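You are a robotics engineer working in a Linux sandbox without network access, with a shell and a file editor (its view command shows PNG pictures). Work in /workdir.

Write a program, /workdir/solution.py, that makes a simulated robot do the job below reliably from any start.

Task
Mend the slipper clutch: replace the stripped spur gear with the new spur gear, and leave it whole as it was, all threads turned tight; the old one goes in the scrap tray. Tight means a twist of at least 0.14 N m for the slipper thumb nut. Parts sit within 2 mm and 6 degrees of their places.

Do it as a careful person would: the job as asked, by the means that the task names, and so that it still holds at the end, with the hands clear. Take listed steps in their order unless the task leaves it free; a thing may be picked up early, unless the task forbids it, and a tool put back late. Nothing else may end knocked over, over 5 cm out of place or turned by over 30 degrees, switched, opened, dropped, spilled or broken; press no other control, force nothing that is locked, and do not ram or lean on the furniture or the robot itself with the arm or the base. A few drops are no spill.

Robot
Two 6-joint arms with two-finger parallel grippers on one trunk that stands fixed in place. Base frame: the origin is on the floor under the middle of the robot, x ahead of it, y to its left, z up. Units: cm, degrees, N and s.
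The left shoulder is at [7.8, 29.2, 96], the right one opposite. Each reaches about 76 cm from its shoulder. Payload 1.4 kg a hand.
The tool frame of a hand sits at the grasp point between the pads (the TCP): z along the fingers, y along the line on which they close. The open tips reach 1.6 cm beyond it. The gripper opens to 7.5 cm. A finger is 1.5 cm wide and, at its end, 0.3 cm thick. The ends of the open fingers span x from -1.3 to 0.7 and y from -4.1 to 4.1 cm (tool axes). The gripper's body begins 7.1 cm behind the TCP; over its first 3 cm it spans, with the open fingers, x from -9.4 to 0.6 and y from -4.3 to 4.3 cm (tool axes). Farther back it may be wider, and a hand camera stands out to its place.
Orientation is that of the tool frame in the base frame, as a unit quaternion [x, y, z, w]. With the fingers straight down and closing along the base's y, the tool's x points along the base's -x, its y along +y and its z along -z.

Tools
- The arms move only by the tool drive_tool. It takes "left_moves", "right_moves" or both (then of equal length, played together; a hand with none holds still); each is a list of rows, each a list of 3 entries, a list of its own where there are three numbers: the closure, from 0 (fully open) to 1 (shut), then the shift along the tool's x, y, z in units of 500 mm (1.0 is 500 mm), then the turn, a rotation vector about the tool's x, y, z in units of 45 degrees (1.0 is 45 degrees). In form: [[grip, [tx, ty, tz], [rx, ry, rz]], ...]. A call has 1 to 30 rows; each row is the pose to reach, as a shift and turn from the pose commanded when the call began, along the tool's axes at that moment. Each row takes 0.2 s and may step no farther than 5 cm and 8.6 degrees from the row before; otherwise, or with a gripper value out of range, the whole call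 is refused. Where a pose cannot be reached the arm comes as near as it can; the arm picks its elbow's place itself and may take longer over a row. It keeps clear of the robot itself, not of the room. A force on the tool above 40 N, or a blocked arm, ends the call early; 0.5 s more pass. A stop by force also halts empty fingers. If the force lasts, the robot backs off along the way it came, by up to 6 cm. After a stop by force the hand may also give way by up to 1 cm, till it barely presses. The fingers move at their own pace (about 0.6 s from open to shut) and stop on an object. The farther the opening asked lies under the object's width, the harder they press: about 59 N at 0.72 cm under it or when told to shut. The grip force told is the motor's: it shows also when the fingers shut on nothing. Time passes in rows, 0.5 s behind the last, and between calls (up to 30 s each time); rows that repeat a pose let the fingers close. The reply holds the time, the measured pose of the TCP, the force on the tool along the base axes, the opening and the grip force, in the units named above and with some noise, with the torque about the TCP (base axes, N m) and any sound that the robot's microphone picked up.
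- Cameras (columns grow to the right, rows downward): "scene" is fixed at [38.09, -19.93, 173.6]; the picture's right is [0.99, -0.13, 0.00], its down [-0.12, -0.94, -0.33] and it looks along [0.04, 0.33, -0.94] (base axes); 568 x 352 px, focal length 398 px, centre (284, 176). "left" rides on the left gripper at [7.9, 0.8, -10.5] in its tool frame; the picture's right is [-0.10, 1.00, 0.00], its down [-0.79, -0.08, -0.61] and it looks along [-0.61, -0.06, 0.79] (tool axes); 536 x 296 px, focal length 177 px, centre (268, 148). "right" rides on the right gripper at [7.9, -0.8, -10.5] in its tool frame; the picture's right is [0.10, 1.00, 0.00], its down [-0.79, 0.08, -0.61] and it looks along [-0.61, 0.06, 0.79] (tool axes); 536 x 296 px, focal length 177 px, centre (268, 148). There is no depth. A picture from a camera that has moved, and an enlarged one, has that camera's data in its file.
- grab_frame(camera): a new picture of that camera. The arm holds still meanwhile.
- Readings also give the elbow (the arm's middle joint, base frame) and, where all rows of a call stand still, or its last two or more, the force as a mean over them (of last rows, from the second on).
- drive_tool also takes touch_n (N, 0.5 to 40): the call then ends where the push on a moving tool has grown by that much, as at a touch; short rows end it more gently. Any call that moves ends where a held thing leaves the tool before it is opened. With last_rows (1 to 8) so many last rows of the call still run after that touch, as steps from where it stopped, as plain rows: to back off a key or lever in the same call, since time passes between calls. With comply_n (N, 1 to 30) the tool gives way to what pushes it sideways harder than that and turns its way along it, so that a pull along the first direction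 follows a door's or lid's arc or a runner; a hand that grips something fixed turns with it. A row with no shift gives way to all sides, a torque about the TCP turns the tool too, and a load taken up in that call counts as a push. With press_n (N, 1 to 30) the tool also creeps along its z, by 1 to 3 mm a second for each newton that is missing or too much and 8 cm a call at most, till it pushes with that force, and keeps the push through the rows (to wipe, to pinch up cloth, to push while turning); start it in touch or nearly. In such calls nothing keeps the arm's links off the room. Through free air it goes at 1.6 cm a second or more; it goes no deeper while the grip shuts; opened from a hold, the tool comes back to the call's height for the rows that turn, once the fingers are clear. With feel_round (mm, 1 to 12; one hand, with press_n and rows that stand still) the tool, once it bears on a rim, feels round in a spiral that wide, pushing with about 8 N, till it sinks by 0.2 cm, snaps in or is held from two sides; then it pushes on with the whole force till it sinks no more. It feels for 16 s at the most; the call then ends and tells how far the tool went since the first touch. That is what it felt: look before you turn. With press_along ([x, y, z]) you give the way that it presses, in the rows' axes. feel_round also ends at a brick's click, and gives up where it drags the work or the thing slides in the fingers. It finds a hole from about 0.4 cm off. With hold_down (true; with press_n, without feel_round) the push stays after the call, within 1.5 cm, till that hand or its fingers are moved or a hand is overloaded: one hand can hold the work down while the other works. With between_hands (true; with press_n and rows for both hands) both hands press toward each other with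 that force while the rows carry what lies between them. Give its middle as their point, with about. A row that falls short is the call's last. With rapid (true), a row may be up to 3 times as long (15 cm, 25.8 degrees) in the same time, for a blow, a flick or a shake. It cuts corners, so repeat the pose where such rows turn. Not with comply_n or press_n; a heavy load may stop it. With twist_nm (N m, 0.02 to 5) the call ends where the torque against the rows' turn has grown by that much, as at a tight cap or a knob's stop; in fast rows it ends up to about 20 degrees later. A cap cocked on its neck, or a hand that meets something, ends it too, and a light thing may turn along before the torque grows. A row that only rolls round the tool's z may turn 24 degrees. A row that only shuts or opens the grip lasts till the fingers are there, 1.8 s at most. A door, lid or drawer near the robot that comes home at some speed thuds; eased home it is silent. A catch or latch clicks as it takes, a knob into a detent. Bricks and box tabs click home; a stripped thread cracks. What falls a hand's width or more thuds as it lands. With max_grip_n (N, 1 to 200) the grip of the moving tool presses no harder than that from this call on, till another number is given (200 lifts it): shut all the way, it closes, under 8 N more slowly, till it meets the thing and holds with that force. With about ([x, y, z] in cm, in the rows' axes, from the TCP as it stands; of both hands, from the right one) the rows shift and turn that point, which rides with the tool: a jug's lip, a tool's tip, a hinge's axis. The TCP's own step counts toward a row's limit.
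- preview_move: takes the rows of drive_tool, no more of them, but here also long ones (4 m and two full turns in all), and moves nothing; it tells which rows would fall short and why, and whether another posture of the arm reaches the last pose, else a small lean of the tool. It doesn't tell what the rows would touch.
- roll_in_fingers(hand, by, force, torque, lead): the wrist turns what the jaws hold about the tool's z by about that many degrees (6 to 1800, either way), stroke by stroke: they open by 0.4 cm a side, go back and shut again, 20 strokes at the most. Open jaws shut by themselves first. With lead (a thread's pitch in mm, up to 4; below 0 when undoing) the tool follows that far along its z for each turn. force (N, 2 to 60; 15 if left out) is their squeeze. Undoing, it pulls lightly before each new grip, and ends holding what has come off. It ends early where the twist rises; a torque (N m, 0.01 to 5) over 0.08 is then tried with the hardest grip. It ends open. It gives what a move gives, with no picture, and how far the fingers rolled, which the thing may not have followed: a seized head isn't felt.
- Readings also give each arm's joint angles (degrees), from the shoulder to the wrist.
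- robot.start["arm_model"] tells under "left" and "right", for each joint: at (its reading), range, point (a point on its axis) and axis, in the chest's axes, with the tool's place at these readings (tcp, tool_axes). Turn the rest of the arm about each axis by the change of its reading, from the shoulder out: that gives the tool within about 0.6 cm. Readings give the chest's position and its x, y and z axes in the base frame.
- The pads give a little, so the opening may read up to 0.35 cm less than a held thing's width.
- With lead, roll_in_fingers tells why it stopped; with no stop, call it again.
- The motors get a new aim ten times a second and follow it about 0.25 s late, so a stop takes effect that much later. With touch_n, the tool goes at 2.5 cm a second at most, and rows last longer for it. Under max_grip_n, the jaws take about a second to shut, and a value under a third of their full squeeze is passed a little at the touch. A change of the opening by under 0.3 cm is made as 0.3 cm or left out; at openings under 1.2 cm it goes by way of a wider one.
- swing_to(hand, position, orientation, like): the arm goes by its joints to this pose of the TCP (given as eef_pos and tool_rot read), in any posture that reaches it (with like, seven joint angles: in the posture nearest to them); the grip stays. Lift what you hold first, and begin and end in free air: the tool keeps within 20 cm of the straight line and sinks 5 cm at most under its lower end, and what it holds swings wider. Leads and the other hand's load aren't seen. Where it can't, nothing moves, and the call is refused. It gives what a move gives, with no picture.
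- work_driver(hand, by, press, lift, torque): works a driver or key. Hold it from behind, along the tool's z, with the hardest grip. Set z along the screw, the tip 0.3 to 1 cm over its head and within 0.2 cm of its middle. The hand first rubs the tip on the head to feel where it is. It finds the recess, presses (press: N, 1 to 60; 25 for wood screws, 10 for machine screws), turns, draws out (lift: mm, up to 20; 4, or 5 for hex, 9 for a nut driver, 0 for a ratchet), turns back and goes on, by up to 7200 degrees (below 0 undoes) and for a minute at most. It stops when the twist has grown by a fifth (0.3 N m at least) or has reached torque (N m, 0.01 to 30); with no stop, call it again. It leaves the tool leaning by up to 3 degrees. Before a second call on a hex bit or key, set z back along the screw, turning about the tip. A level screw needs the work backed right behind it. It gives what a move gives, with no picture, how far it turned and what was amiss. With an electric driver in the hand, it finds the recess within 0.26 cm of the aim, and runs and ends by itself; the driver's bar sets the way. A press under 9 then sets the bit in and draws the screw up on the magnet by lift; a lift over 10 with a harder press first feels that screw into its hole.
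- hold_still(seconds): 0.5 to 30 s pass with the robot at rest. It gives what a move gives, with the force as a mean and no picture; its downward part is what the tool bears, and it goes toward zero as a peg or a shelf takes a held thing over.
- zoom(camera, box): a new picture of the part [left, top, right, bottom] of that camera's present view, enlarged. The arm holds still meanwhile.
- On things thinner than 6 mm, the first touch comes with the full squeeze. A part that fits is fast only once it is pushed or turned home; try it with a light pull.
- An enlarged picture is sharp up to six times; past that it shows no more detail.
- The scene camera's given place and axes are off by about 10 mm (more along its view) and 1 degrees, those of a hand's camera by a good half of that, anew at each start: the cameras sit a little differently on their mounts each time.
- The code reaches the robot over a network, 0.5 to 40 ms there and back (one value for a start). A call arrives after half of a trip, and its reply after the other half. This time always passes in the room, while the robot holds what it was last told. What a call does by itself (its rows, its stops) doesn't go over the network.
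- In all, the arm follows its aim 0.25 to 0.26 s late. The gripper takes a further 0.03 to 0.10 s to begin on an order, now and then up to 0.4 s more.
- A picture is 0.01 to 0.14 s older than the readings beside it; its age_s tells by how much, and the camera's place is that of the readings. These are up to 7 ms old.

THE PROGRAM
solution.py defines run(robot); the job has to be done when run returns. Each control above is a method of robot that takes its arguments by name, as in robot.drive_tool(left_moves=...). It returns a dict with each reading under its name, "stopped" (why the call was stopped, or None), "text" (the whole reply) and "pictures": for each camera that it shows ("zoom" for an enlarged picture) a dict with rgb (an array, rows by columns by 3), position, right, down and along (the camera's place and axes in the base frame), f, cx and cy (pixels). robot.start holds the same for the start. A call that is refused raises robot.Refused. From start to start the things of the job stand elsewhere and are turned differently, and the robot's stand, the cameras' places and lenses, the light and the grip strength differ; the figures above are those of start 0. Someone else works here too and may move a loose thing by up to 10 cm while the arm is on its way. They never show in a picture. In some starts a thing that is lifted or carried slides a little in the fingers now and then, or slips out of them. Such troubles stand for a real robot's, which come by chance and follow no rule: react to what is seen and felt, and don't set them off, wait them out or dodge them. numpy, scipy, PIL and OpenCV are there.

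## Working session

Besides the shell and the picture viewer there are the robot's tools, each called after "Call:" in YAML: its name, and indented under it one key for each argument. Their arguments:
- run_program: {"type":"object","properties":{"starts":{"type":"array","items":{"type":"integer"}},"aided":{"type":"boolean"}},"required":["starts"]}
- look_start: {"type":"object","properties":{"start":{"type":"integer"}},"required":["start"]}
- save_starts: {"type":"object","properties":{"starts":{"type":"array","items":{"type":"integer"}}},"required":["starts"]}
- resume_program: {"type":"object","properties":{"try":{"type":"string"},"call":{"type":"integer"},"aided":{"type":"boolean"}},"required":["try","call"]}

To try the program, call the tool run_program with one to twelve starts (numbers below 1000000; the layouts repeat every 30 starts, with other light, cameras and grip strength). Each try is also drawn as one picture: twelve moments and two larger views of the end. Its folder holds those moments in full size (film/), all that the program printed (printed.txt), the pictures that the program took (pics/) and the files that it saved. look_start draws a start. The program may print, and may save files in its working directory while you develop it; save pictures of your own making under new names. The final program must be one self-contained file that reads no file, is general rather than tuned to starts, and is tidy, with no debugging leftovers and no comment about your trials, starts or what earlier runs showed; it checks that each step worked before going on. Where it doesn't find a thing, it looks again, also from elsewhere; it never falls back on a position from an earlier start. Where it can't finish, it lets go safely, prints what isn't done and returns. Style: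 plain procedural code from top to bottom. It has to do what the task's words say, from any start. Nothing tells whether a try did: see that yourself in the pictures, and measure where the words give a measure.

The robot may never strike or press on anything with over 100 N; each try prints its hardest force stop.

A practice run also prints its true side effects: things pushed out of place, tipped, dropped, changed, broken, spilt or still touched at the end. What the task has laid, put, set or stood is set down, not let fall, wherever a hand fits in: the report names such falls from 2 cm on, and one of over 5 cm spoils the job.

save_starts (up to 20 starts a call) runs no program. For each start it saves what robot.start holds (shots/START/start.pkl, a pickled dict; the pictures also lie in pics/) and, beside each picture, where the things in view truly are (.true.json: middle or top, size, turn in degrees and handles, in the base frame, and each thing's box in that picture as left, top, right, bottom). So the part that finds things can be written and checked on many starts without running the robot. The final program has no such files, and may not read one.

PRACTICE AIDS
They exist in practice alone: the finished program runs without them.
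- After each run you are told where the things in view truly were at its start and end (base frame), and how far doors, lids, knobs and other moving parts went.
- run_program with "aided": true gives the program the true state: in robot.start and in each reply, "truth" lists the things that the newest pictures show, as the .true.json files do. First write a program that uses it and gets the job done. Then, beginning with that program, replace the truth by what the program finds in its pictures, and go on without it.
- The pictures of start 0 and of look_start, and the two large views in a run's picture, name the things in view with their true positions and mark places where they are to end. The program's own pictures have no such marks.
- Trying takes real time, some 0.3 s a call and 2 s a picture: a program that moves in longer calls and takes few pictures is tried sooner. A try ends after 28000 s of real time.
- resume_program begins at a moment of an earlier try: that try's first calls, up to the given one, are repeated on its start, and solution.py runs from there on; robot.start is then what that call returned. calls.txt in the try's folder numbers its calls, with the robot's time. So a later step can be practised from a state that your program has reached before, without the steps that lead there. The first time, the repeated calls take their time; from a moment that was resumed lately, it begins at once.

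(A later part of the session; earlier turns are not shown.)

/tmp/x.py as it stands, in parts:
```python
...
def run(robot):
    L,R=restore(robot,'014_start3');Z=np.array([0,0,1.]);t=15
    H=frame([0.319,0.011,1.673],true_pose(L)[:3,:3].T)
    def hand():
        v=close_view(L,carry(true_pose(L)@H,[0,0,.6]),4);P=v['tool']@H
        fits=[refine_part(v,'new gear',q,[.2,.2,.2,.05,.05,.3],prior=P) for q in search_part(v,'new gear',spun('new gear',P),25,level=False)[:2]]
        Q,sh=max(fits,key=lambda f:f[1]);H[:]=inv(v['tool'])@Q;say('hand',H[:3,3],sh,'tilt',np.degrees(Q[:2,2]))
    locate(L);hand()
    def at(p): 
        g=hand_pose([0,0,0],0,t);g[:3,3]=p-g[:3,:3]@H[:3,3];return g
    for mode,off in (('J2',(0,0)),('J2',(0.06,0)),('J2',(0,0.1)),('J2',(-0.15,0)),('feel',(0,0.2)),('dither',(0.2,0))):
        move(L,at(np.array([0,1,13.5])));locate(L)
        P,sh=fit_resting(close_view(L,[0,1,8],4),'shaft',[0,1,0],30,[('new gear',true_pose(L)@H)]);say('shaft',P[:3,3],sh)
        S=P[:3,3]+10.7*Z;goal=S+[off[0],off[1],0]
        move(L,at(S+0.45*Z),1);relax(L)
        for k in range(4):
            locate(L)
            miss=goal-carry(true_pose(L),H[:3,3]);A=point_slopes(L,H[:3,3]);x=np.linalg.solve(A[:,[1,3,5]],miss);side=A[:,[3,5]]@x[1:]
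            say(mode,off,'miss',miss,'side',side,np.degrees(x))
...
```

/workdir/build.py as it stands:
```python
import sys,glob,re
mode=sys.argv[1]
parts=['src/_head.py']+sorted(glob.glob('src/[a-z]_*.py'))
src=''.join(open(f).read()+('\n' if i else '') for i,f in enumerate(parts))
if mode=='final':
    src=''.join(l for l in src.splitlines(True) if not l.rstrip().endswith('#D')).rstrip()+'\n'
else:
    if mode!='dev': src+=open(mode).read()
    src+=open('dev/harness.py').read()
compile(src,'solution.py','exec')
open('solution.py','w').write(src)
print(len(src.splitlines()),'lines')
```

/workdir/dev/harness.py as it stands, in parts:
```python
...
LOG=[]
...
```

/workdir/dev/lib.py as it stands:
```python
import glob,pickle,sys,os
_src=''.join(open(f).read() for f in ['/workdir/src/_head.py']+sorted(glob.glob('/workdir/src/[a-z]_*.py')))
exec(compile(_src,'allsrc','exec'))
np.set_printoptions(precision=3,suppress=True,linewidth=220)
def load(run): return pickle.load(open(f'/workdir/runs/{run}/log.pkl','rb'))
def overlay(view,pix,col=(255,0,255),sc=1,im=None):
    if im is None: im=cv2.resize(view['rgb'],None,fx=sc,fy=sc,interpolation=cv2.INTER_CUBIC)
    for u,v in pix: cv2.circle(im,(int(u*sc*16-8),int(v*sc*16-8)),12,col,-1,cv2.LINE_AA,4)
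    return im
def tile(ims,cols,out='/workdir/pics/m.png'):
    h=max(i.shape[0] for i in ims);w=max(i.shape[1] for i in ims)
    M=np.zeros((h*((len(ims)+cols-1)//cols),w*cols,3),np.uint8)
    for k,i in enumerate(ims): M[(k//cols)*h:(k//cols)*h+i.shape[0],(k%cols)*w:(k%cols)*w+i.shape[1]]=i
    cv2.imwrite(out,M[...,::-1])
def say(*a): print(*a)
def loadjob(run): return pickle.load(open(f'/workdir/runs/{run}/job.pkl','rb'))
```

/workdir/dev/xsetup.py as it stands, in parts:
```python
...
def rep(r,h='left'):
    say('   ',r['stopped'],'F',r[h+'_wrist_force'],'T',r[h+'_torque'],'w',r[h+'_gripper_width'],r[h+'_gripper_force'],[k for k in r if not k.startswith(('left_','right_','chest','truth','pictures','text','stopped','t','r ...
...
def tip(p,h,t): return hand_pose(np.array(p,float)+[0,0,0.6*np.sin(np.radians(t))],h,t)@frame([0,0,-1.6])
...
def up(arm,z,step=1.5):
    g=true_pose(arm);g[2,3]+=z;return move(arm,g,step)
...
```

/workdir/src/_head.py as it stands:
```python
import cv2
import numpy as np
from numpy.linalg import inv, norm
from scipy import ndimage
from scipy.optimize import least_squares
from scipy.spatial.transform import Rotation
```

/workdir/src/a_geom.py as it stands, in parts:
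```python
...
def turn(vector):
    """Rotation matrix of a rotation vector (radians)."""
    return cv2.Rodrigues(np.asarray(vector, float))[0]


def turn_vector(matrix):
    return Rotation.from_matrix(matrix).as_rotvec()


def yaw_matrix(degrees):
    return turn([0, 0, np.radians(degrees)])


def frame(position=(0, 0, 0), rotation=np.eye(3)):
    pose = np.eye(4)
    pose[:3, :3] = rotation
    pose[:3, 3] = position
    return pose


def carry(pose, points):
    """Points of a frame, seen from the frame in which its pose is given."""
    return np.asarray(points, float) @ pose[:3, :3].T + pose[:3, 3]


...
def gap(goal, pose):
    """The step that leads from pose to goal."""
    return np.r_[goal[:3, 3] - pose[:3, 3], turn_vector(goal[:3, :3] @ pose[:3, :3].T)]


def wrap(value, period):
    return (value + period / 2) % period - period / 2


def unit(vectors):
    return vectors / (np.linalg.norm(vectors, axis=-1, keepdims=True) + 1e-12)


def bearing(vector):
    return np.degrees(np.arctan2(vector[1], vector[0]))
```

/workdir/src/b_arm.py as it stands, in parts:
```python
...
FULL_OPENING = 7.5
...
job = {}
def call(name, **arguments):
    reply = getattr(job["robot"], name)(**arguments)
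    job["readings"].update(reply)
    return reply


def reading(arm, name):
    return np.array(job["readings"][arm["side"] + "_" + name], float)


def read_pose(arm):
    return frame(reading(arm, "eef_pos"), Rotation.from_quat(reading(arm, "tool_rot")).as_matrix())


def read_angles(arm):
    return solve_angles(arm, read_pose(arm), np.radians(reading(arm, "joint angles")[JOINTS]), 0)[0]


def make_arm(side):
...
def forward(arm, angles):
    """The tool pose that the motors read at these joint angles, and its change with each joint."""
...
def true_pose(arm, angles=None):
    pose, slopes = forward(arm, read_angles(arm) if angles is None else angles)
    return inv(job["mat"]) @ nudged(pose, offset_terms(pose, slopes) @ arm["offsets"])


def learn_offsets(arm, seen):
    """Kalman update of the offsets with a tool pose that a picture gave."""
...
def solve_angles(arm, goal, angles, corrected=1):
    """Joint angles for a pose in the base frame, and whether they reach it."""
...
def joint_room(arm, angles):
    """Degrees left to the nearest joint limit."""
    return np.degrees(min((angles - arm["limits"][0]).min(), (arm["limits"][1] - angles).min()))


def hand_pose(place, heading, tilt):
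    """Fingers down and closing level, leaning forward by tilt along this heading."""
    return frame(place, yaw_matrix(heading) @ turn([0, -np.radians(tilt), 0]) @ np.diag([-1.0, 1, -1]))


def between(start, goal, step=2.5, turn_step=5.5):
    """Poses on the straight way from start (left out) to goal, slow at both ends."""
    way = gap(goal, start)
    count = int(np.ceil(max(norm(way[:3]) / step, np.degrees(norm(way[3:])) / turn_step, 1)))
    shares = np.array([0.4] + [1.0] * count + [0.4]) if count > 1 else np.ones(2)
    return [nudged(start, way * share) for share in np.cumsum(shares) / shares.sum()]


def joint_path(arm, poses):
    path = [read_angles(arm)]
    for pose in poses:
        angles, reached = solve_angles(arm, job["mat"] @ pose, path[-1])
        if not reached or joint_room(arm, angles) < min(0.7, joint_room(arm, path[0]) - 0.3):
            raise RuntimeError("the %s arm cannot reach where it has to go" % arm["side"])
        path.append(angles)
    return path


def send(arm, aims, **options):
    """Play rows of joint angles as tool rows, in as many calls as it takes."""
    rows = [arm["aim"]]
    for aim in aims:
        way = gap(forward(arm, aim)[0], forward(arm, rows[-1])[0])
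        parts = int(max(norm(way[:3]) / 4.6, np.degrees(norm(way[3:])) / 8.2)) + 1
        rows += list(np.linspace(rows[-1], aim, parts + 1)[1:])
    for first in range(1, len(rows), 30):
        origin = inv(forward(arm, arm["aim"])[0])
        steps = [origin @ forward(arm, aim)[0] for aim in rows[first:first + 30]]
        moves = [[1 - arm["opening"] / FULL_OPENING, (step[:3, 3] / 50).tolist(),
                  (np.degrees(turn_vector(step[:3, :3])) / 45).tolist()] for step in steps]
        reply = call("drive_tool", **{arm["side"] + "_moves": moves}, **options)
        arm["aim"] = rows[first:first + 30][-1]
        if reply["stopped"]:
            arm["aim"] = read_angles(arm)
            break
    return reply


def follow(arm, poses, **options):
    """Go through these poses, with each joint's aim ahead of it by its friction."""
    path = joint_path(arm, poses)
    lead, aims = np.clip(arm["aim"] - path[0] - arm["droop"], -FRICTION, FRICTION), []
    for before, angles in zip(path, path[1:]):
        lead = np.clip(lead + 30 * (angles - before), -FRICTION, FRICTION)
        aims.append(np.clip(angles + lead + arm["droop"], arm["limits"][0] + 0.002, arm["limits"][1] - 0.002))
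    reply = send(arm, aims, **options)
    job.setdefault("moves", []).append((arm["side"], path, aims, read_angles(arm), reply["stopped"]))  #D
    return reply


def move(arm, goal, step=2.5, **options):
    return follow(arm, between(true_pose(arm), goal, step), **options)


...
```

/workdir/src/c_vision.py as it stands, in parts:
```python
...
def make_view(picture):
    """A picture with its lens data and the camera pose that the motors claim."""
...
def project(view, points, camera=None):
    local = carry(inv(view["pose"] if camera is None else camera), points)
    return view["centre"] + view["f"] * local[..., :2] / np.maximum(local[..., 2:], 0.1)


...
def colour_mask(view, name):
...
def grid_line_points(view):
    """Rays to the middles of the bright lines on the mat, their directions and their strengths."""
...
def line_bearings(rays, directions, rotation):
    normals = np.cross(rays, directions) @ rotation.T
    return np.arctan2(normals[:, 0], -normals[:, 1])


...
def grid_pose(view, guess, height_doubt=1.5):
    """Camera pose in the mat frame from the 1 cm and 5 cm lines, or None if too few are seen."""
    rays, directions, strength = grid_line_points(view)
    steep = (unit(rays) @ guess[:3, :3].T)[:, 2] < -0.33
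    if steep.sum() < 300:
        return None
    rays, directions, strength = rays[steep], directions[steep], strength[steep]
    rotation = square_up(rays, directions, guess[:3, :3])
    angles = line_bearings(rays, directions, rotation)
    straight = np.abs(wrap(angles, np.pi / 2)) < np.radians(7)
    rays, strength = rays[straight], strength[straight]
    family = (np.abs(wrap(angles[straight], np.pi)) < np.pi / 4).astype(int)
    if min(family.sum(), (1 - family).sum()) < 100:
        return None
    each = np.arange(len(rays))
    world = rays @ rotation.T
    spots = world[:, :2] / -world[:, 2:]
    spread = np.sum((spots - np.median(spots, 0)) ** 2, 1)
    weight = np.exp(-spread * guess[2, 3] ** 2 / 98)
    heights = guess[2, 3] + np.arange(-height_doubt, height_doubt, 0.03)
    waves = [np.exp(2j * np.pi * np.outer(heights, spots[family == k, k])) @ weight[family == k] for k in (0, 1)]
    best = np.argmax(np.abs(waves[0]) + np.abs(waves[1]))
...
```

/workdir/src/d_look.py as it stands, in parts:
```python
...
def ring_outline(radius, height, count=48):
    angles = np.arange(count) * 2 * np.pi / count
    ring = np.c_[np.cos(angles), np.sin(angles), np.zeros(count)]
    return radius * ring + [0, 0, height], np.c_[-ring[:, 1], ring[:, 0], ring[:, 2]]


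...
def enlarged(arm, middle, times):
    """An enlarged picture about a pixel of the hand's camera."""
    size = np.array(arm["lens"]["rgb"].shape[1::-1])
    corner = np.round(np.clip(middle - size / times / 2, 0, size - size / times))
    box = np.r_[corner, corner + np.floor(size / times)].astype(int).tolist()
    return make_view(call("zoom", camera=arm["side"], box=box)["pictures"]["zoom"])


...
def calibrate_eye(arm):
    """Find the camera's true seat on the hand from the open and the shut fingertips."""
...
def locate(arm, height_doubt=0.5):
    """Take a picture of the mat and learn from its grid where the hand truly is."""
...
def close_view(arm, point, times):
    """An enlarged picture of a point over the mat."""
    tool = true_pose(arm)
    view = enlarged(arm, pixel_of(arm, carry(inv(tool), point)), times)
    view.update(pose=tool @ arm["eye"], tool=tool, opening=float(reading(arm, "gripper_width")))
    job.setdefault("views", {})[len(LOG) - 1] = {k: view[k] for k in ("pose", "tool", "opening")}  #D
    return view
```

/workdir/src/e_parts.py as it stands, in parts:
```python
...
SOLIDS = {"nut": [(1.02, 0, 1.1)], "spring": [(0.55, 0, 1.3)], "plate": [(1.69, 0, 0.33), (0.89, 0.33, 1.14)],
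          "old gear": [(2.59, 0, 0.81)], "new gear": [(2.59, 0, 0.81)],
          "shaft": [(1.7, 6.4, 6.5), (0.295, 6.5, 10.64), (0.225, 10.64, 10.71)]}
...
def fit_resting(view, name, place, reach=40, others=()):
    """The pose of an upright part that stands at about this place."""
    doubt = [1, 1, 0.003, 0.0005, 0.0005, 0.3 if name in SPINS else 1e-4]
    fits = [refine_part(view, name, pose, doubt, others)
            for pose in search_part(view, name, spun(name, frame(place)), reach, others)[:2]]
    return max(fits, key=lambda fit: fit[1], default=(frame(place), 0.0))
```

```bash
cd /workdir; cat > /tmp/a.py <<'E'
exec(open('dev/lib.py').read())
Jb=loadjob('014_start3')
for i,(side,path,aims,q,st) in enumerate(Jb['moves']):
    if i%4==0 or i>42 and i%2==0: print(i,np.round(np.degrees(q-path[-1]),2),np.sign(path[-1]-path[-2]))
E
python3 /tmp/a.py; python3 - <<'E'
s=open('/workdir/dev/x4.py').read()
s=s.replace("    locate(L);hand()\n    def at","""    up(L,2.5);p=forward(L,read_angles(L))[0];q=read_angles(L)
    r=call('swing_to',hand='left',position=p[:3,3].tolist(),orientation=Rotation.from_matrix(p[:3,:3]).as_quat().tolist());L['aim']=q;rep(r);say('swing',np.degrees(read_angles(L)-q))
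    locate(L);hand()
    def at""")
s=s.replace("('feel',(0,0.2)),('dither',(0.2,0))","('dither',(0.15,0)),('dither',(0,0.15)),('feel',(0,0.2))")
open('/workdir/dev/x4.py','w').write(s)
E
cat dev/xsetup.py dev/x4.py > /tmp/x.py; python3 build.py /tmp/x.py
```

```text
0 [-0.1  -0.53 -0.04  0.11  0.34 -0.22] [-1. -1.  1.  1.  1. -1.]
4 [-0.06  0.4   0.23  0.09 -0.14 -0.03] [-1.  1. -1.  1. -1. -1.]
8 [-0.04  0.18  0.37 -0.5  -0.02 -0.45] [ 1.  1. -1.  1.  1.  1.]
12 [ 0.05  0.34  0.48 -0.74  0.18 -0.23] [ 1.  1. -1.  1.  1.  1.]
16 [-0.03  0.21  0.54 -0.66  0.01 -0.18] [ 1.  1. -1.  1.  1.  1.]
20 [ 0.02  0.39  0.31 -0.45  0.03 -0.22] [ 1.  1. -1.  1.  1.  1.]
24 [ 0.09  0.52  0.28 -0.45  0.12 -0.15] [ 1.  1. -1.  1.  1.  1.]
28 [-0.04  0.4   0.35 -0.4  -0.22 -0.13] [ 1.  1. -1.  1.  1.  1.]
32 [ 0.06  0.24  0.63 -0.74  0.04  0.02] [ 1.  1. -1.  1.  1.  1.]
36 [ 0.1   0.4   0.36 -0.37  0.14  0.08] [ 1.  1. -1.  1.  1.  1.]
40 [ 0.04  0.39  0.33 -0.45  0.2  -0.1 ] [ 1.  1. -1.  1.  1.  1.]
44 [ 0.28  0.02 -0.3  -0.    0.24  0.05] [ 1. -1.  1.  1. -1. -1.]
46 [ 0.22  0.09 -0.61  1.44  0.22  0.22] [-1.  1.  1. -1. -1. -1.]
48 [ 0.   -0.09 -0.36  0.71 -0.03 -0.14] [-1. -1. -1.  1. -1. -1.]
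50 [ 0.27  0.36 -1.06  1.37  0.18  0.34] [ 1.  1.  1. -1.  1.  1.]
52 [ 0.26 -0.13 -0.93  1.25  0.17 -0.01] [-1. -1.  1.  1. -1. -1.]
54 [-0.05  0.14 -0.8   1.56  0.08  0.01] [-1.  1.  1. -1.  1. -1.]
56 [ 0.08 -0.25 -0.18  0.39 -0.11 -0.11] [-1. -1. -1.  1. -1. -1.]
58 [ 0.23  0.59 -1.16  1.36  0.33  0.07] [ 1.  1.  1. -1.  1. -1.]
60 [ 0.3   0.07 -0.94  0.96  0.29  0.05] [-1.  1. -1.  1. -1. -1.]
62 [ 0.26 -0.07 -0.24  0.87  0.25  0.14] [-1.  1.  1. -1. -1. -1.]
64 [ 0.25  0.1  -0.54  0.98  0.26  0.31] [-1. -1. -1.  1. -1. -1.]
66 [ 0.24  0.27 -0.88  1.24  0.24  0.3 ] [ 1.  1.  1. -1.  1.  1.]
68 [ 0.08 -0.1  -0.04 -0.18 -0.02  0.18] [ 1.  1. -1.  1.  1.  1.]
70 [ 0.02  0.46 -1.43  1.62 -0.2   0.12] [ 1. -1.  1. -1. -1.  1.]
72 [-0.1   1.79 -3.81  0.36 -0.16 -0.21] [-1.  1. -1.  1. -1. -1.]
74 [ 0.13  0.68 -0.85  0.69 -0.    0.09] [ 1.  1. -1.  1.  1.  1.]
76 [ 0.32  0.6  -1.06  1.14  0.09  0.35] [ 1.  1.  1. -1. -1.  1.]
78 [-0.3   0.2  -0.17  0.48 -0.16 -0.29] [-1. -1. -1.  1. -1. -1.]
790 lines
```

Call:
resume_program:
  try: "runs/014_start3"
  call: 213
  aided: true

```text
start 3: the program ran to its end; ended at 469 s after 136 calls; force stops 0; side effects: slipper spur is still touched; picture: runs/016_start3/film.png
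truly, at the start (base frame, cm): new spur gear middle [31.5, 10.0, 77.0], turned -51.0 degrees; outer slipper plate middle [41.5, 16.8, 84.5], turned -45.0 degrees; slipper thumb nut middle [41.5, 16.8, 86.9], turned -45.0 degrees; stripped spur gear middle [41.5, 16.8, 83.5], turned -45.0 degrees; scrap tray top [53.5, 7.6, 77.0], turned -45.0 degrees; transmission middle [39.8, 18.5, 81.9], turned -45.0 degrees; repair board middle [40.8, 16.1, 76.2], turned -45.0 degrees; slipper leaflet middle [62.9, 37.4, 88.3], turned -52.0 degrees; scrap tray middle [53.5, 7.6, 77.8], turned -45.0 degrees
truly, at the end (base frame, cm): inner slipper plate middle [41.5, 16.7, 82.7], turned -45.0 degrees; new spur gear middle [41.5, 16.7, 83.6], turned -32.0 degrees; outer slipper plate middle [42.0, 27.3, 77.2], turned -46.0 degrees; slipper thumb nut middle [28.2, 21.4, 77.1], turned 1.0 degrees; stripped spur gear middle [53.7, 7.2, 77.4], turned -51.0 degrees; scrap tray top [53.5, 7.6, 77.0], turned -45.0 degrees; transmission middle [39.8, 18.4, 81.9], turned -45.0 degrees; repair board middle [40.8, 16.1, 76.2], turned -45.0 degrees; scrap tray middle [53.5, 7.6, 77.8], turned -45.0 degrees; slipper leaflet middle [62.9, 37.4, 88.3], turned -52.0 degrees
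```

```bash
cd /workdir; grep -v -E 'locate|^(right_|chest|left_)|shaft|hand' runs/016*/notes.txt | cut -c1-200
```

```text
[2] t=326.4     None F [-1.1, -0.6, -1.0] T [0.03, 0.0, -0.05] w 5.2 16.5 []
[2] t=326.4 swing [ 0.125  0.133  0.045 -0.064  0.02   0.008]
[10] t=330.0 J2 (0, 0) miss [-0.073 -0.023 -0.343] side [-0.006  0.006 -0.001] [ 0.542  0.014 -0.106]
[11] t=331.6     None F [-4.4, 1.5, 0.1] T [0.0, 0.06, -0.04] w 5.2 16.2 []
[11] t=331.6 dq [ 0.05   1.274  0.187 -0.314  0.003  0.03 ]
[12] t=331.6 ==> at [-0.058 -0.042 -0.395] [('pur gear', [0.07, 0.92, 10.6], -31.0, 2), ('smission', [-2.33, 0.92, 5.3], -45.0, 0)]
[20] t=337.3 J2 (0.06, 0) miss [ 0.085  0.079 -0.452] side [0.178 0.12  0.028] [ 0.764 -0.434 -0.503]
[21] t=338.9    nudge [-0.046  0.055 -0.063 -0.114  0.042  0.07 ] [0.468 0.308]
[22] t=340.5    nudge [-0.014  0.017 -0.044  0.131  0.048  0.09 ] [0.39  0.308]
[23] t=342.1    nudge [-0.218  0.08  -0.006  0.153  0.024  0.142] [0.298 0.308]
[24] t=343.6    nudge [-0.123  0.069 -0.045  0.089  0.014 -0.015] [0.244 0.308]
[26] t=344.3 J2 (0.06, 0) miss [-0.109 -0.047 -0.464] side [-0.02  -0.009 -0.003] [ 0.727  0.049 -0.003]
[27] t=345.9     None F [-1.8, 0.4, -1.2] T [-0.02, 0.05, 0.0] w 5.18 16.4 []
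[27] t=345.9 dq [-0.019  1.673 -0.065  0.028 -0.001  0.024]
[28] t=345.9 ==> at [-0.031 -0.037 -0.471] [('pur gear', [0.07, 0.92, 10.5], -33.0, 2), ('smission', [-2.33, 0.92, 5.3], -45.0, 0)]
[36] t=351.2 J2 (0, 0.1) miss [ 0.009  0.034 -0.311] side [0.072 0.062 0.011] [ 0.51  -0.178 -0.359]
[37] t=352.8    nudge [-0.161 -0.039  0.049 -0.147  0.031 -0.049] [0.332 0.337]
[38] t=354.3    nudge [-0.183 -0.104  0.263  0.171 -0.11  -0.182] [0.23  0.337]
[39] t=355.8    nudge [-0.239 -0.119  0.417 -0.428 -0.106 -0.106] [0.487 0.401]
[40] t=357.4    nudge [-0.165 -0.032  0.333  0.015 -0.091 -0.058] [0.477 0.401]
[42] t=358.1 J2 (0, 0.1) miss [ 0.137  0.051 -0.171] side [0.176 0.069 0.025] [ 0.311 -0.423  0.11 ]
[43] t=359.7    nudge [-0.012  0.095 -0.143 -0.12   0.121 -0.043] [0.55  0.401]
[44] t=361.2    nudge [-0.008  0.066 -0.082  0.213  0.001 -0.107] [0.422 0.401]
[45] t=362.8    nudge [-0.016  0.018 -0.077 -0.336  0.124 -0.036] [0.624 0.401]
[46] t=364.3    nudge [ 0.072  0.033 -0.075 -0.008  0.131 -0.075] [0.629 0.401]
[48] t=365.0 J2 (0, 0.1) miss [-0.039 -0.05  -0.188] side [-0.001 -0.033 -0.001] [0.297 0.007 0.388]
[49] t=366.6    nudge [ 0.106 -0.04   0.097 -0.21   0.063 -0.067] [0.629 0.441]
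[50] t=368.1    nudge [-0.048  0.012 -0.021  0.212 -0.077 -0.068] [0.502 0.441]
[51] t=369.8    nudge [ 0.212 -0.074  0.032  0.35   0.21   0.034] [0.292 0.441]
[52] t=371.4    nudge [-0.019 -0.008  0.058 -0.064  0.034 -0.153] [0.33  0.441]
[54] t=372.1 J2 (0, 0.1) miss [-0.02  -0.017 -0.189] side [ 0.018 -0.     0.003] [ 0.303 -0.043  0.099]
[55] t=373.7     None F [-2.5, -1.1, 1.9] T [0.02, -0.01, 0.02] w 5.18 16.3 []
[55] t=373.7 dq [ 0.043  0.556  0.073 -0.065  0.002  0.014]
[56] t=373.7 ==> at [-0.047  0.056 -0.123] [('pur gear', [-0.0, 0.99, 11.0], -33.0, 3), ('smission', [-2.33, 0.92, 5.3], -45.0, 0)]
[64] t=378.9 J2 (-0.15, 0) miss [-0.122  0.003 -0.382] side [-0.048  0.035 -0.006] [ 0.598  0.108 -0.66 ]
[65] t=380.5    nudge [-0.017 -0.053  0.116 -0.15  -0.059  0.285] [0.42 0.27]
[66] t=382.1    nudge [-0.099 -0.06   0.125 -0.123 -0.138 -0.154] [0.494 0.362]
[67] t=383.6    nudge [-0.001 -0.11   0.165  0.436 -0.079  0.165] [0.232 0.263]
[68] t=385.1    nudge [ 0.015 -0.143  0.269 -0.094 -0.092  0.057] [0.288 0.229]
[70] t=385.9 J2 (-0.15, 0) miss [-0.004  0.018 -0.362] side [0.07 0.05 0.01] [ 0.594 -0.17  -0.232]
[71] t=387.5    nudge [ 0.044  0.055 -0.013  0.032  0.074 -0.097] [0.269 0.287]
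[73] t=388.2 J2 (-0.15, 0) miss [-0.079 -0.051 -0.368] side [-0.006 -0.02  -0.001] [0.583 0.016 0.201]
[74] t=389.8     None F [-0.3, 0.1, 0.5] T [0.02, 0.01, 0.03] w 5.18 16.0 []
[74] t=389.8 dq [ 0.006  1.12  -0.029 -0.286 -0.248 -0.106]
[75] t=389.8 ==> at [-0.045  0.009 -0.261] [('pur gear', [-0.0, 0.99, 10.8], -34.0, 2), ('smission', [-2.33, 0.92, 5.3], -45.0, 0)]
[83] t=394.9 dither (0.15, 0) miss [ 0.172  0.029 -0.426] side [0.263 0.069 0.037] [ 0.736 -0.626  0.554]
[84] t=396.6    nudge [-0.022 -0.065  0.106  0.107  0.007 -0.485] [0.205 0.578]
[85] t=398.1    nudge [ 0.05  -0.129  0.227 -0.216  0.019  0.224] [0.334 0.443]
[86] t=399.6    nudge [ 0.03  -0.069  0.129 -0.059  0.122  0.182] [0.369 0.334]
[87] t=401.1    nudge [ 0.021 -0.078  0.116 -0.025  0.104  0.066] [0.384 0.294]
[89] t=401.9 dither (0.15, 0) miss [-0.069 -0.042 -0.436] side [ 0.016 -0.005  0.002] [ 0.691 -0.036  0.139]
[90] t=406.7     None F [0.3, 0.6, -0.6] T [0.01, 0.05, 0.03] w 5.18 16.7 []
[90] t=406.7 dq [ 0.044  0.754  1.196 -1.329  0.014 -0.682]
[91] t=406.7 ==> at [ 0.017  0.007 -0.568] [('pur gear', [0.07, 0.92, 10.5], -33.0, 3), ('smission', [-2.33, 0.92, 5.3], -45.0, 0)]
[99] t=411.9 dither (0, 0.15) miss [-0.02   0.164 -0.333] side [0.048 0.193 0.011] [ 0.546 -0.137 -2.035]
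[100] t=413.5    nudge [-0.032 -0.032  0.006 -0.201  0.025 -0.01 ] [0.504 0.3  ]
[101] t=415.1    nudge [-0.069 -0.061  0.104 -0.013 -0.103 -0.104] [0.512 0.3  ]
[103] t=415.8 dither (0, 0.15) miss [-0.071 -0.027 -0.336] side [-0.005  0.001 -0.001] [ 0.53   0.013 -0.044]
[104] t=420.6     None F [0.7, 1.2, -0.9] T [-0.05, -0.02, -0.01] w 5.18 16.6 []
[104] t=420.6 dq [-0.254  0.378  1.629 -2.068 -0.372  1.575]
[105] t=420.6 ==> at [-0.     0.036 -0.607] [('pur gear', [-0.0, 0.99, 10.5], -33.0, 3), ('smission', [-2.33, 0.92, 5.3], -45.0, 0)]
[113] t=425.8 feel (0, 0.2) miss [ 0.043  0.295 -0.356] side [0.118 0.328 0.022] [ 0.602 -0.315 -3.27 ]
[114] t=427.4    nudge [ 0.039  0.166 -0.177  0.251  0.083  0.023] [0.361 0.287]
[115] t=428.9    nudge [-0.005  0.013 -0.085 -0.365  0.065  0.017] [0.581 0.287]
[116] t=430.5    nudge [-0.061  0.154 -0.173  0.51  -0.047 -0.027] [0.274 0.287]
[117] t=432.0    nudge [-0.017  0.016  0.059 -0.396 -0.051  0.017] [0.512 0.287]
[119] t=432.7 feel (0, 0.2) miss [-0.226 -0.073 -0.328] side [-0.167 -0.047 -0.026] [ 0.475  0.402 -0.307]
[120] t=434.4    nudge [-0.056  0.039 -0.033 -0.039 -0.07  -0.123] [0.536 0.361]
[122] t=435.1 feel (0, 0.2) miss [-0.095 -0.023 -0.318] side [-0.033  0.003 -0.005] [ 0.495  0.081 -0.219]
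[123] t=436.7    nudge [ 0.081  0.017 -0.001  0.614 -0.009 -0.057] [0.167 0.395]
[124] t=438.2    nudge [ 0.073 -0.028 -0.08   0.03  -0.018  0.035] [0.149 0.395]
[126] t=438.9 feel (0, 0.2) miss [-0.125 -0.055 -0.347] side [-0.059 -0.027 -0.009] [0.534 0.143 0.007]
[127] t=440.6    nudge [ 0.091  0.052 -0.059 -0.372  0.025  0.093] [0.372 0.395]
[128] t=442.1    nudge [-0.039  0.023  0.016 -0.176 -0.125 -0.026] [0.477 0.395]
[129] t=443.6    nudge [0.129 0.106 0.131 0.189 0.058 0.129] [0.364 0.395]
[130] t=445.1    nudge [ 0.116  0.053  0.25   0.123  0.029 -0.032] [0.29  0.395]
[133] t=466.9 t: 466.9
left joints allow a turn about the tool's z of: [100.0, -140.0]
the left tool went since the first touch: [0.04, 0.02, -0.01]
[133] t=466.9     None F [-1.8, -0.4, 10.8] T [0.04, 0.18, -0.06] w 5.18 16.5 []
[133] t=466.9 dq [-1.032  4.532  4.7   -8.72  -1.007  4.349]
[134] t=466.9 ==> at [ 0.03   0.013 -4.189] [('pur gear', [0.07, 0.92, 6.9], -32.0, 3), ('smission', [-2.33, 0.92, 5.3], -45.0, 0)]
```

```bash
cd /workdir; cat > src/f_room.py <<'E'

# ---------------------------------------------------------------- room to move
# An obstacle is an upright block: x, y, yaw, half length, half width, corner radius, top.

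TABLE, TRAY_FLOOR, TRAY_RIM, TRAY_HALF = -1.6, 0.4, 2.4, 5.5
MAT_HALF = np.array([22.0, 13.0])
SHAFT, SHAFT_TIP = np.array([0.0, 1.0, 0.0]), 10.71
STUDS = [(-17, -7), (-17, 7), (-15, 0), (-2, -9), (4, -9)]
FIXTURES = ([(-5.5, 1, 0, 5.6, 3.9, 1.5, 4.2), (1.8, 1, 0, 4.2, 2.7, 1.5, 5.4), (3.5, 1, 0, 0.9, 0.9, 0.9, 7.5)]
            + [(x, y, 0, 0.3, 0.3, 0.3, 0.6) for x, y in STUDS])
CLUTCH = [(0, 1, 0, 2.8, 2.8, 2.8, 7.7), (0, 1, 0, 1.2, 1.2, 1.2, 11.0)]


def block_points(xs, ys, zs):
    return np.stack(np.meshgrid(xs, ys, zs), -1).reshape(-1, 3)


def finger_points(side, opening):
    points = []
    for back in (0, 0.3, 0.7, 1.2, 1.8, 2.6, 3.5, 4.7, 6, 7.3, 8.7):
        thick = np.interp(back, [0, 1.8, 3.5, 8.7], [0.25, 0.55, 1.3, 1.8])
        points.append(block_points(np.linspace(0.6, -0.55 - 0.95 * back, 4 + int(back / 2)),
                                   side * (opening / 2 + np.array([0, thick])), [1.6 - back]))
    return np.vstack(points)


def hand_points(arm, opening):
    """Points of the fingers, and of the gripper's body and camera, in the tool frame."""
    fingers = np.vstack([finger_points(side, width) for side in (-1, 1) for width in np.atleast_1d(opening)])
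    body = block_points(np.linspace(-9.4, 0.6, 6), np.linspace(-4.8, 4.8, 6), [-7.1, -10, -13])
    camera = carry(arm["eye"], block_points([-2.2, 0, 2.2], [-2.2, 0, 2.2], [-2.6, 0.3]))
    return fingers, np.vstack([body, camera, (camera + [0, 0, -12]) / 2])


def part_points(name):
    return np.vstack([ring_outline(radius, height, 16)[0] for radius, *heights in SOLIDS[name] for height in heights])


def block_distance(points, block, hollow=False):
    x, y, yaw, length, width, radius, top = block
    local = np.abs((points - [x, y, 0]) @ yaw_matrix(yaw))[..., :2] - [length - radius, width - radius]
    side = norm(np.maximum(local, 0), axis=-1) + np.minimum(local.max(-1), 0) - radius
    side = np.abs(side + 0.2) - 0.2 if hollow else side
    above = points[..., 2] - top
    return np.where((side > 0) & (above > 0), np.hypot(side, above), np.maximum(side, above))


def tray_block(top):
    return (*job["tray"][:2, 3], bearing(job["tray"][:, 0]), TRAY_HALF, TRAY_HALF, 0.8, top)


def floor_distance(points):
    """Height of points over the table, the mat or the tray's floor."""
    gaps = [points[..., 2] - TABLE, block_distance(points, (0, 0, 0, *MAT_HALF, 0.2, 0))]
    if "tray" in job:
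        gaps.append(block_distance(points, tray_block(job["tray"][2, 3] + TRAY_FLOOR)))
    return np.min(gaps, 0)


def obstacle_distance(points, ignored=()):
    """Distance of points from all that stands on the table; the leaflet leans back behind the mat."""
    blocks = FIXTURES + ([] if "clutch" in ignored else CLUTCH)
    for name, pose in job["lying"].items():
        if name not in ignored:
            body = carry(pose, part_points(name))
            radius = norm(body[:, :2] - body[:, :2].mean(0), axis=1).max()
            blocks = blocks + [(*body[:, :2].mean(0), 0, radius, radius, radius, body[:, 2].max())]
    gaps = [block_distance(points, block) for block in blocks]
    gaps.append(np.maximum(MAT_HALF[1] + 2 + 0.3 * points[..., 2] - points[..., 1], points[..., 2] - 25))
    if "tray" in job:
        gaps.append(block_distance(points, tray_block(job["tray"][2, 3] + TRAY_RIM), hollow=True))
    return np.min(gaps, 0)


def clearance(arm, poses, opening, ignored=(), held=None):
    """Room that the hand, and a (name, pose in the hand) that it holds, have at these poses."""
    fingers, body = hand_points(arm, opening)
    if held:
        fingers = np.vstack([fingers, carry(held[1], part_points(held[0]))])
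    fingers, body = [np.array([carry(pose, points) for pose in poses]) for points in (fingers, body)]
    sunk = floor_distance(fingers).min()
    return min(obstacle_distance(fingers, ignored).min(), obstacle_distance(body, ignored).min() - 0.5,
               floor_distance(body).min() - 0.5, sunk if sunk < -0.25 else np.inf)


def outward(arm, point):
    """Heading from the arm's base to a point."""
    return bearing(point - carry(inv(job["mat"]), arm["points"][0]))


def reaches(arm, pose, room=2.0):
    """Whether the joints reach this pose with some degrees to spare."""
    goal = job["mat"] @ pose
    swing = bearing(goal[:3, 3] - arm["points"][0])
    seed = np.radians([-swing, 25, 75, 60, 90, wrap(bearing(goal[:, 1]) - 90 - swing, 360)])
    if abs(seed[5]) > np.radians(135):
        return False
    angles, reached = solve_angles(arm, goal, seed)
    return reached and joint_room(arm, angles) > room and angles[2] > np.radians(14)


def body_allows(arm, poses):
    """Ask the robot whether its own body is in the way of these poses."""
    origin = inv(forward(arm, arm["aim"])[0])
    steps = [origin @ forward(arm, angles)[0] for angles in joint_path(arm, poses)[1:]]
    reply = call("preview_move", **{arm["side"] + "_moves": [tool_row(arm, step) for step in steps]})
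    say("preview", reply["text"][:300])  #D
    return "short" not in reply["text"]


def raised(pose, height):
    return frame([0, 0, height]) @ pose


def travel(arm, goal, ignored=()):
    """Go to a pose by the lowest way that is clear, rising and sinking at its ends."""
    start, ways = true_pose(arm), []
    for height in (0, 4, 7, 10, 13, 15, 18, 22):
        for inward in (0, 3, 7):
            stops = [start]
            for pose in (start, goal):
                lift = max(0, height - pose[2, 3])
                back = yaw_matrix(outward(arm, pose[:3, 3]))[:, 0] * -inward * min(1, lift / 8)
                stops.append(frame(back) @ raised(pose, lift))
            stops.append(goal)
            ways.append([pose for a, b in zip(stops, stops[1:]) if norm(gap(b, a)) > 0.01 for pose in between(a, b, 2.2)]
                        or [goal])
    ends = [clearance(arm, [pose], finger_gap(arm), ignored, arm["holds"]) for pose in (start, goal)]
    best = (-np.inf, None)
    for way in ways:
        room = clearance(arm, way, finger_gap(arm), ignored, arm["holds"])
        if room > best[0] + 0.05 and joint_path(arm, way):
            best = (room, way)
            if room > min(1.0, min(ends) - 0.05):
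                break
    if best[0] < min(0, min(ends) - 0.3):
        raise RuntimeError("no clear way for the %s arm" % arm["side"])
    return follow(arm, best[1])
E
cat > src/g_find.py <<'E'

# ---------------------------------------------------------------- finding the things

MAT_HEIGHT = 76.6
LOOKOUTS = [((34, 15, 102), -25, 10), ((30, 2, 102), -50, 12), ((36, 24, 105), -5, 25), ((26, 14, 102), -40, 5),
            ((22, -4, 102), -65, 15)]


def wide_view(arm):
    tool = true_pose(arm)
    view = make_view(call("grab_frame", camera=arm["side"])["pictures"][arm["side"]])
    view.update(pose=tool @ arm["eye"], tool=tool, opening=finger_gap(arm))
    job.setdefault("views", {})[len(LOG) - 1] = {k: view[k] for k in ("pose", "tool", "opening")}  #D
    return view


def free_pixels(view):
    """The part of a view that the hand itself does not cover."""
    cover = np.zeros(view["rgb"].shape[:2], np.uint8)
    body = block_points([-9.4, 0.6], [-6, 6], [-7.1, -9])
    for points in (finger_points(-1, view["opening"]), finger_points(1, view["opening"]), body):
        pixels = np.clip(project(view, carry(view["tool"], points)), -5000, 5000)
        cv2.fillConvexPoly(cover, cv2.convexHull(pixels.astype(np.int32)), 1)
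    return cv2.dilate(cover, np.ones((7, 7), np.uint8)) == 0


def evidence(view, mask, points):
    """1 where a point shows the mask's colour, -1 where it does not, 0 where it is not seen."""
    signs = np.pad(np.where(mask, 1.0, -1.0) * free_pixels(view), 1)
    pixels = np.clip(project(view, points) + 1, 0, np.array(signs.shape[::-1]) - 1).astype(int)
    return signs[pixels[..., 1], pixels[..., 0]]


def best_match(view, cues, places, yaws):
    """The level pose at which (points, mask, weight) cues fit a view best, and how well."""
    scores = np.array([sum(weight * evidence(view, mask, places[:, None] + points @ yaw_matrix(yaw).T).mean(1)
                           for points, mask, weight in cues) for yaw in yaws])
    yaw, place = np.unravel_index(np.argmax(scores), scores.shape)
    return frame(places[place], yaw_matrix(yaws[yaw])), scores.max() / sum(abs(cue[2]) for cue in cues)


def border_points(half, height, count):
    corners = np.c_[np.array([[1, 1], [-1, 1], [-1, -1], [1, -1], [1, 1]]) * half, [height] * 5]
    return np.vstack([np.linspace(a, b, count + 2)[1:-1] for a, b in zip(corners, corners[1:])])


def find_mat(arm):
    """Set the mat frame from the grid's lines, the mat's border and the transmission on it."""
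    job["mat"] = frame([0, 0, MAT_HEIGHT])
    view = enlarged(arm, np.array([268, 74]), 2)
    claimed = true_pose(arm) @ arm["eye"]
    rays, directions, _ = grid_line_points(view)
    steep = (unit(rays) @ claimed[:3, :3].T)[:, 2] < -0.5
    if steep.sum() < 300:
        return False
    lines = line_bearings(rays[steep], directions[steep], claimed[:3, :3])
    grid = frame(claimed[:3, 3] * [1, 1, 0], turn([0, 0, np.angle(np.exp(4j * lines).sum()) / 4]))
    camera = grid_pose(view, inv(grid) @ claimed, 3.0)
    if camera is None:
        return False
    view = wide_view(arm)
    view.update(pose=camera, tool=camera @ inv(arm["eye"]))
    mat = colour_mask(view, "mat")
    cues = [(border_points(MAT_HALF - 0.6, 0, 16), mat, 2), (border_points(MAT_HALF + 0.7, 0, 16), mat, -2),
            (border_points([10, 7.5], 0, 6), mat, 1), (block_points([-8, -6, -4], [-0.5, 1, 2.5], [3.2]), mat, -1),
            (ring_outline(2.2, 7.3, 12)[0] + SHAFT, mat, -1),
            (ring_outline(0.7, 10.5, 12)[0] + SHAFT, colour_mask(view, "blue"), 0.5),
            (ring_outline(1.3, 7.6, 12)[0] + SHAFT, colour_mask(view, "gold"), 0.5)]
    span = np.arange(-45, 46.0)
    board, score = best_match(view, cues, block_points(span, span, [0]), [0, 90, 180, 270])
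    say("mat", (job["mat"] @ grid @ board)[:3, 3], bearing((grid @ board)[:, 0]), score)  #D
    if score < 0.4:
        return False
    job["mat"] = job["mat"] @ grid @ board
    learn_offsets(arm, inv(board) @ view["tool"])
    return True


def find_tray(view):
    """Update the tray's pose from a view; tells whether it was seen."""
    red = colour_mask(view, "red")
    places = block_points(np.arange(-30, 34, 0.4), np.arange(-22, 18, 0.4), [0])
    places = places[(evidence(view, red, places + [0, 0, 1.4]) >= 0)
                    & (evidence(view, red, places[:, None] + border_points([3, 3], 1.4, 2)).mean(1) > 0.3)]
    if not len(places):
        return False
    cues = [(border_points([TRAY_HALF - 0.3] * 2, TRAY_RIM, 7), red, 1), (border_points([TRAY_HALF - 0.2] * 2, 0.4, 7), red, 1),
            (border_points([TRAY_HALF + 0.6] * 2, TRAY_RIM, 7), red, -1), (border_points([TRAY_HALF + 0.6] * 2, 0, 7), red, -1)]
    pose, score = best_match(view, cues, places, np.arange(-45, 45, 5))
    say("tray", pose[:2, 3], bearing(pose[:, 0]), score)  #D
    if score > 0.4:
        job["tray"] = pose
    return score > 0.4
E
python3 - <<'E'
s=open('/workdir/src/b_arm.py').read()
s=s.replace('''def joint_path(arm, poses):
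    path''','''def joint_path(arm, poses):
    """The present joint angles and those of these poses, or None if one is out of reach."""
    path''')
s=s.replace('''            raise RuntimeError("the %s arm cannot reach where it has to go" % arm["side"])
        path.append(angles)
    return path
''','''            return None
        path.append(angles)
    return path


def tool_row(arm, step):
    return [1 - arm["opening"] / FULL_OPENING, (step[:3, 3] / 50).tolist(),
            (np.degrees(turn_vector(step[:3, :3])) / 45).tolist()]
''')
s=s.replace('''        steps = [origin @ forward(arm, aim)[0] for aim in rows[first:first + 30]]
        moves = [[1 - arm["opening"] / FULL_OPENING, (step[:3, 3] / 50).tolist(),
                  (np.degrees(turn_vector(step[:3, :3])) / 45).tolist()] for step in steps]
''','''        moves = [tool_row(arm, origin @ forward(arm, aim)[0]) for aim in rows[first:first + 30]]
''')
s=s.replace('''    path = joint_path(arm, poses)
    lead''','''    path = joint_path(arm, poses)
    if path is None:
        raise RuntimeError("the %s arm cannot reach where it has to go" % arm["side"])
    lead''')
s=s.replace('''def read_pose(arm):''','''def finger_gap(arm):
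    return float(reading(arm, "gripper_width"))


def read_pose(arm):''')
open('/workdir/src/b_arm.py','w').write(s)
s=open('/workdir/src/d_look.py').read()
s=s.replace('float(reading(arm, "gripper_width"))','finger_gap(arm)')
open('/workdir/src/d_look.py','w').write(s)
E
cat > dev/x5.py <<'E'
def run(robot):
    job.update(robot=robot,readings=dict(robot.start),lying={},mat=frame([0,0,MAT_HEIGHT]))
    L=job['left']=make_arm('left');R=job['right']=make_arm('right')
    move(R,inv(job['mat'])@hand_pose([25,-30,101],0,0))
    for place,h,t in LOOKOUTS[:2]:
        move(L,inv(job['mat'])@hand_pose(place,h,t))
        calibrate_eye(L)
        if find_mat(L): break
    v=wide_view(L);find_tray(v)
    az=outward(L,SHAFT)
    travel(L,tip(SHAFT+[0,0,13],az,15));locate(L,1.5)
    say(fit_resting(close_view(L,SHAFT+[0,0,9.5],4),'nut',SHAFT+[0,0,9.75]))
    v=wide_view(L);find_tray(v)
    body_allows(L,[tip([-8,8,0],az,15)]);body_allows(L,[tip([-15,-5,0],az,15)])
E
cat dev/xsetup.py dev/x5.py > /tmp/x.py; python3 build.py /tmp/x.py
```

```text
1010 lines
```

Call:
run_program:
  starts: [8,13,18,23,35,40]
  aided: true

```text
start 8: the program ran to its end; ended at 18 s after 22 calls; force stops 0; side effects: none; picture: runs/017_start8/film.png
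truly, at the start (base frame, cm): new spur gear middle [46.0, -0.7, 76.9], turned -140.0 degrees; outer slipper plate middle [52.1, 13.2, 84.5], turned -45.0 degrees; slipper thumb nut middle [52.1, 13.2, 86.9], turned -45.0 degrees; stripped spur gear middle [52.1, 13.2, 83.5], turned -45.0 degrees; scrap tray top [64.1, 4.0, 77.0], turned -45.0 degrees; transmission middle [50.4, 14.9, 81.9], turned -45.0 degrees; repair board middle [51.4, 12.5, 76.2], turned -45.0 degrees
truly, at the end (base frame, cm): new spur gear middle [46.0, -0.7, 76.9], turned -140.0 degrees; outer slipper plate middle [52.1, 13.2, 84.5], turned -45.0 degrees; slipper thumb nut middle [52.1, 13.2, 86.9], turned -45.0 degrees; stripped spur gear middle [52.1, 13.2, 83.5], turned -45.0 degrees

start 13: the program ran to its end; ended at 12 s after 15 calls; force stops 0; side effects: none; picture: runs/017_start13/film.png
truly, at the start (base frame, cm): new spur gear middle [35.2, -2.4, 77.0], turned -140.0 degrees; outer slipper plate middle [38.0, 13.2, 84.5], turned -45.0 degrees; slipper thumb nut middle [38.0, 13.2, 86.9], turned -45.0 degrees; stripped spur gear middle [38.0, 13.2, 83.5], turned -45.0 degrees; scrap tray top [50.0, 4.0, 77.0], turned -45.0 degrees; transmission middle [36.3, 14.9, 81.9], turned -45.0 degrees; repair board middle [37.3, 12.5, 76.2], turned -45.0 degrees; slipper leaflet middle [55.7, 40.3, 88.3], turned -49.0 degrees; scrap tray middle [50.0, 4.0, 77.8], turned -45.0 degrees
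truly, at the end (base frame, cm): new spur gear middle [35.2, -2.4, 77.0], turned -140.0 degrees; outer slipper plate middle [38.0, 13.2, 84.5], turned -45.0 degrees; slipper spring middle [38.0, 13.2, 85.7], turned -45.0 degrees; slipper thumb nut middle [38.0, 13.2, 86.9], turned -45.0 degrees; stripped spur gear middle [38.0, 13.2, 83.5], turned -45.0 degrees; scrap tray top [50.0, 4.0, 77.0], turned -45.0 degrees; transmission middle [36.3, 14.9, 81.9], turned -45.0 degrees; repair board middle [37.3, 12.5, 76.2], turned -45.0 degrees; scrap tray middle [50.0, 4.0, 77.8], turned -45.0 degrees; slipper leaflet middle [55.7, 40.3, 88.3], turned -49.0 degrees

start 18: the program ran to its end; ended at 17 s after 22 calls; force stops 0; side effects: none; picture: runs/017_start18/film.png
truly, at the start (base frame, cm): new spur gear middle [50.1, 6.2, 77.0], turned -173.0 degrees; outer slipper plate middle [45.0, -0.9, 84.5], turned -45.0 degrees; slipper thumb nut middle [45.0, -0.9, 86.9], turned -45.0 degrees; stripped spur gear middle [45.0, -0.9, 83.5], turned -45.0 degrees; scrap tray top [49.1, -18.0, 77.0], turned 125.0 degrees; transmission middle [43.3, 0.8, 81.9], turned -45.0 degrees; scrap tray middle [49.1, -18.0, 77.8], turned 125.0 degrees; repair board middle [44.3, -1.6, 76.2], turned -45.0 degrees
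truly, at the end (base frame, cm): new spur gear middle [50.1, 6.2, 77.0], turned -173.0 degrees; outer slipper plate middle [45.0, -0.9, 84.5], turned -45.0 degrees; slipper thumb nut middle [45.0, -0.9, 86.9], turned -45.0 degrees; stripped spur gear middle [45.0, -0.9, 83.5], turned -45.0 degrees; scrap tray top [49.1, -18.0, 77.0], turned 125.0 degrees; scrap tray middle [49.1, -18.0, 77.8], turned 125.0 degrees; transmission middle [43.3, 0.8, 81.9], turned -45.0 degrees; repair board middle [44.3, -1.6, 76.2], turned -45.0 degrees

start 23: the program ran to its end; ended at 11 s after 15 calls; force stops 0; side effects: none; picture: runs/017_start23/film.png
truly, at the start (base frame, cm): new spur gear middle [37.4, -6.7, 76.7], turned 164.0 degrees; outer slipper plate middle [45.0, 6.2, 84.5], turned -45.0 degrees; slipper thumb nut middle [45.0, 6.2, 86.9], turned -45.0 degrees; stripped spur gear middle [45.0, 6.2, 83.5], turned -45.0 degrees; scrap tray top [52.9, -5.0, 77.0], turned -42.0 degrees; transmission middle [43.3, 7.9, 81.9], turned -45.0 degrees; repair board middle [44.3, 5.4, 76.2], turned -45.0 degrees; scrap tray middle [52.9, -5.0, 77.8], turned -42.0 degrees; slipper leaflet middle [64.0, 32.5, 88.3], turned -32.0 degrees
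truly, at the end (base frame, cm): new spur gear middle [37.4, -6.7, 76.7], turned 164.0 degrees; outer slipper plate middle [45.0, 6.2, 84.5], turned -45.0 degrees; slipper spring middle [45.0, 6.2, 85.7], turned -45.0 degrees; slipper thumb nut middle [45.0, 6.2, 86.9], turned -45.0 degrees; stripped spur gear middle [45.0, 6.2, 83.5], turned -45.0 degrees; scrap tray top [52.9, -5.0, 77.0], turned -42.0 degrees; transmission middle [43.3, 7.9, 81.9], turned -45.0 degrees; repair board middle [44.3, 5.4, 76.2], turned -45.0 degrees; scrap tray middle [52.9, -5.0, 77.8], turned -42.0 degrees; slipper leaflet middle [64.0, 32.5, 88.3], turned -32.0 degrees

start 35: the program ran to its end; ended at 12 s after 15 calls; force stops 0; side effects: none; picture: runs/017_start35/film.png
truly, at the start (base frame, cm): new spur gear middle [46.8, 1.7, 77.0], turned 116.0 degrees; outer slipper plate middle [52.1, 13.2, 84.5], turned -45.0 degrees; slipper thumb nut middle [52.1, 13.2, 86.9], turned -45.0 degrees; stripped spur gear middle [52.1, 13.2, 83.5], turned -45.0 degrees; scrap tray top [64.1, 4.0, 77.0], turned -45.0 degrees; transmission middle [50.4, 14.9, 81.9], turned -45.0 degrees; repair board middle [51.4, 12.5, 76.2], turned -45.0 degrees
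truly, at the end (base frame, cm): new spur gear middle [46.8, 1.7, 77.0], turned 116.0 degrees; outer slipper plate middle [52.1, 13.2, 84.5], turned -45.0 degrees; slipper spring middle [52.1, 13.2, 85.7], turned -45.0 degrees; slipper thumb nut middle [52.1, 13.2, 86.9], turned -45.0 degrees; stripped spur gear middle [52.1, 13.2, 83.5], turned -45.0 degrees; scrap tray top [64.1, 4.0, 77.0], turned -45.0 degrees; transmission middle [50.4, 14.9, 81.9], turned -45.0 degrees; repair board middle [51.4, 12.5, 76.2], turned -45.0 degrees; scrap tray middle [64.1, 4.0, 77.8], turned -45.0 degrees; slipper leaflet middle [78.6, 30.0, 88.3], turned -54.0 degrees

start 40: the program ran to its end; ended at 11 s after 15 calls; force stops 0; side effects: none; picture: runs/017_start40/film.png
truly, at the start (base frame, cm): inner slipper plate middle [45.0, 6.2, 82.7], turned -45.0 degrees; new spur gear middle [42.3, -13.2, 76.4], turned -80.0 degrees; outer slipper plate middle [45.0, 6.2, 84.5], turned -45.0 degrees; slipper thumb nut middle [45.0, 6.2, 86.9], turned -45.0 degrees; stripped spur gear middle [45.0, 6.2, 83.5], turned -45.0 degrees; scrap tray top [57.1, -3.0, 77.0], turned -45.0 degrees; transmission middle [43.3, 7.9, 81.9], turned -45.0 degrees; repair board middle [44.3, 5.4, 76.2], turned -45.0 degrees; scrap tray middle [57.1, -3.0, 77.8], turned -45.0 degrees; slipper leaflet middle [69.3, 28.2, 88.3], turned -40.0 degrees
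truly, at the end (base frame, cm): inner slipper plate middle [45.0, 6.2, 82.7], turned -45.0 degrees; new spur gear middle [42.3, -13.2, 76.4], turned -80.0 degrees; outer slipper plate middle [45.0, 6.2, 84.5], turned -45.0 degrees; slipper spring middle [45.0, 6.2, 85.7], turned -45.0 degrees; slipper thumb nut middle [45.0, 6.2, 86.9], turned -45.0 degrees; stripped spur gear middle [45.0, 6.2, 83.5], turned -45.0 degrees; scrap tray top [57.1, -3.0, 77.0], turned -45.0 degrees; transmission middle [43.3, 7.9, 81.9], turned -45.0 degrees; repair board middle [44.3, 5.4, 76.2], turned -45.0 degrees; scrap tray middle [57.1, -3.0, 77.8], turned -45.0 degrees; slipper leaflet middle [69.3, 28.2, 88.3], turned -40.0 degrees
```

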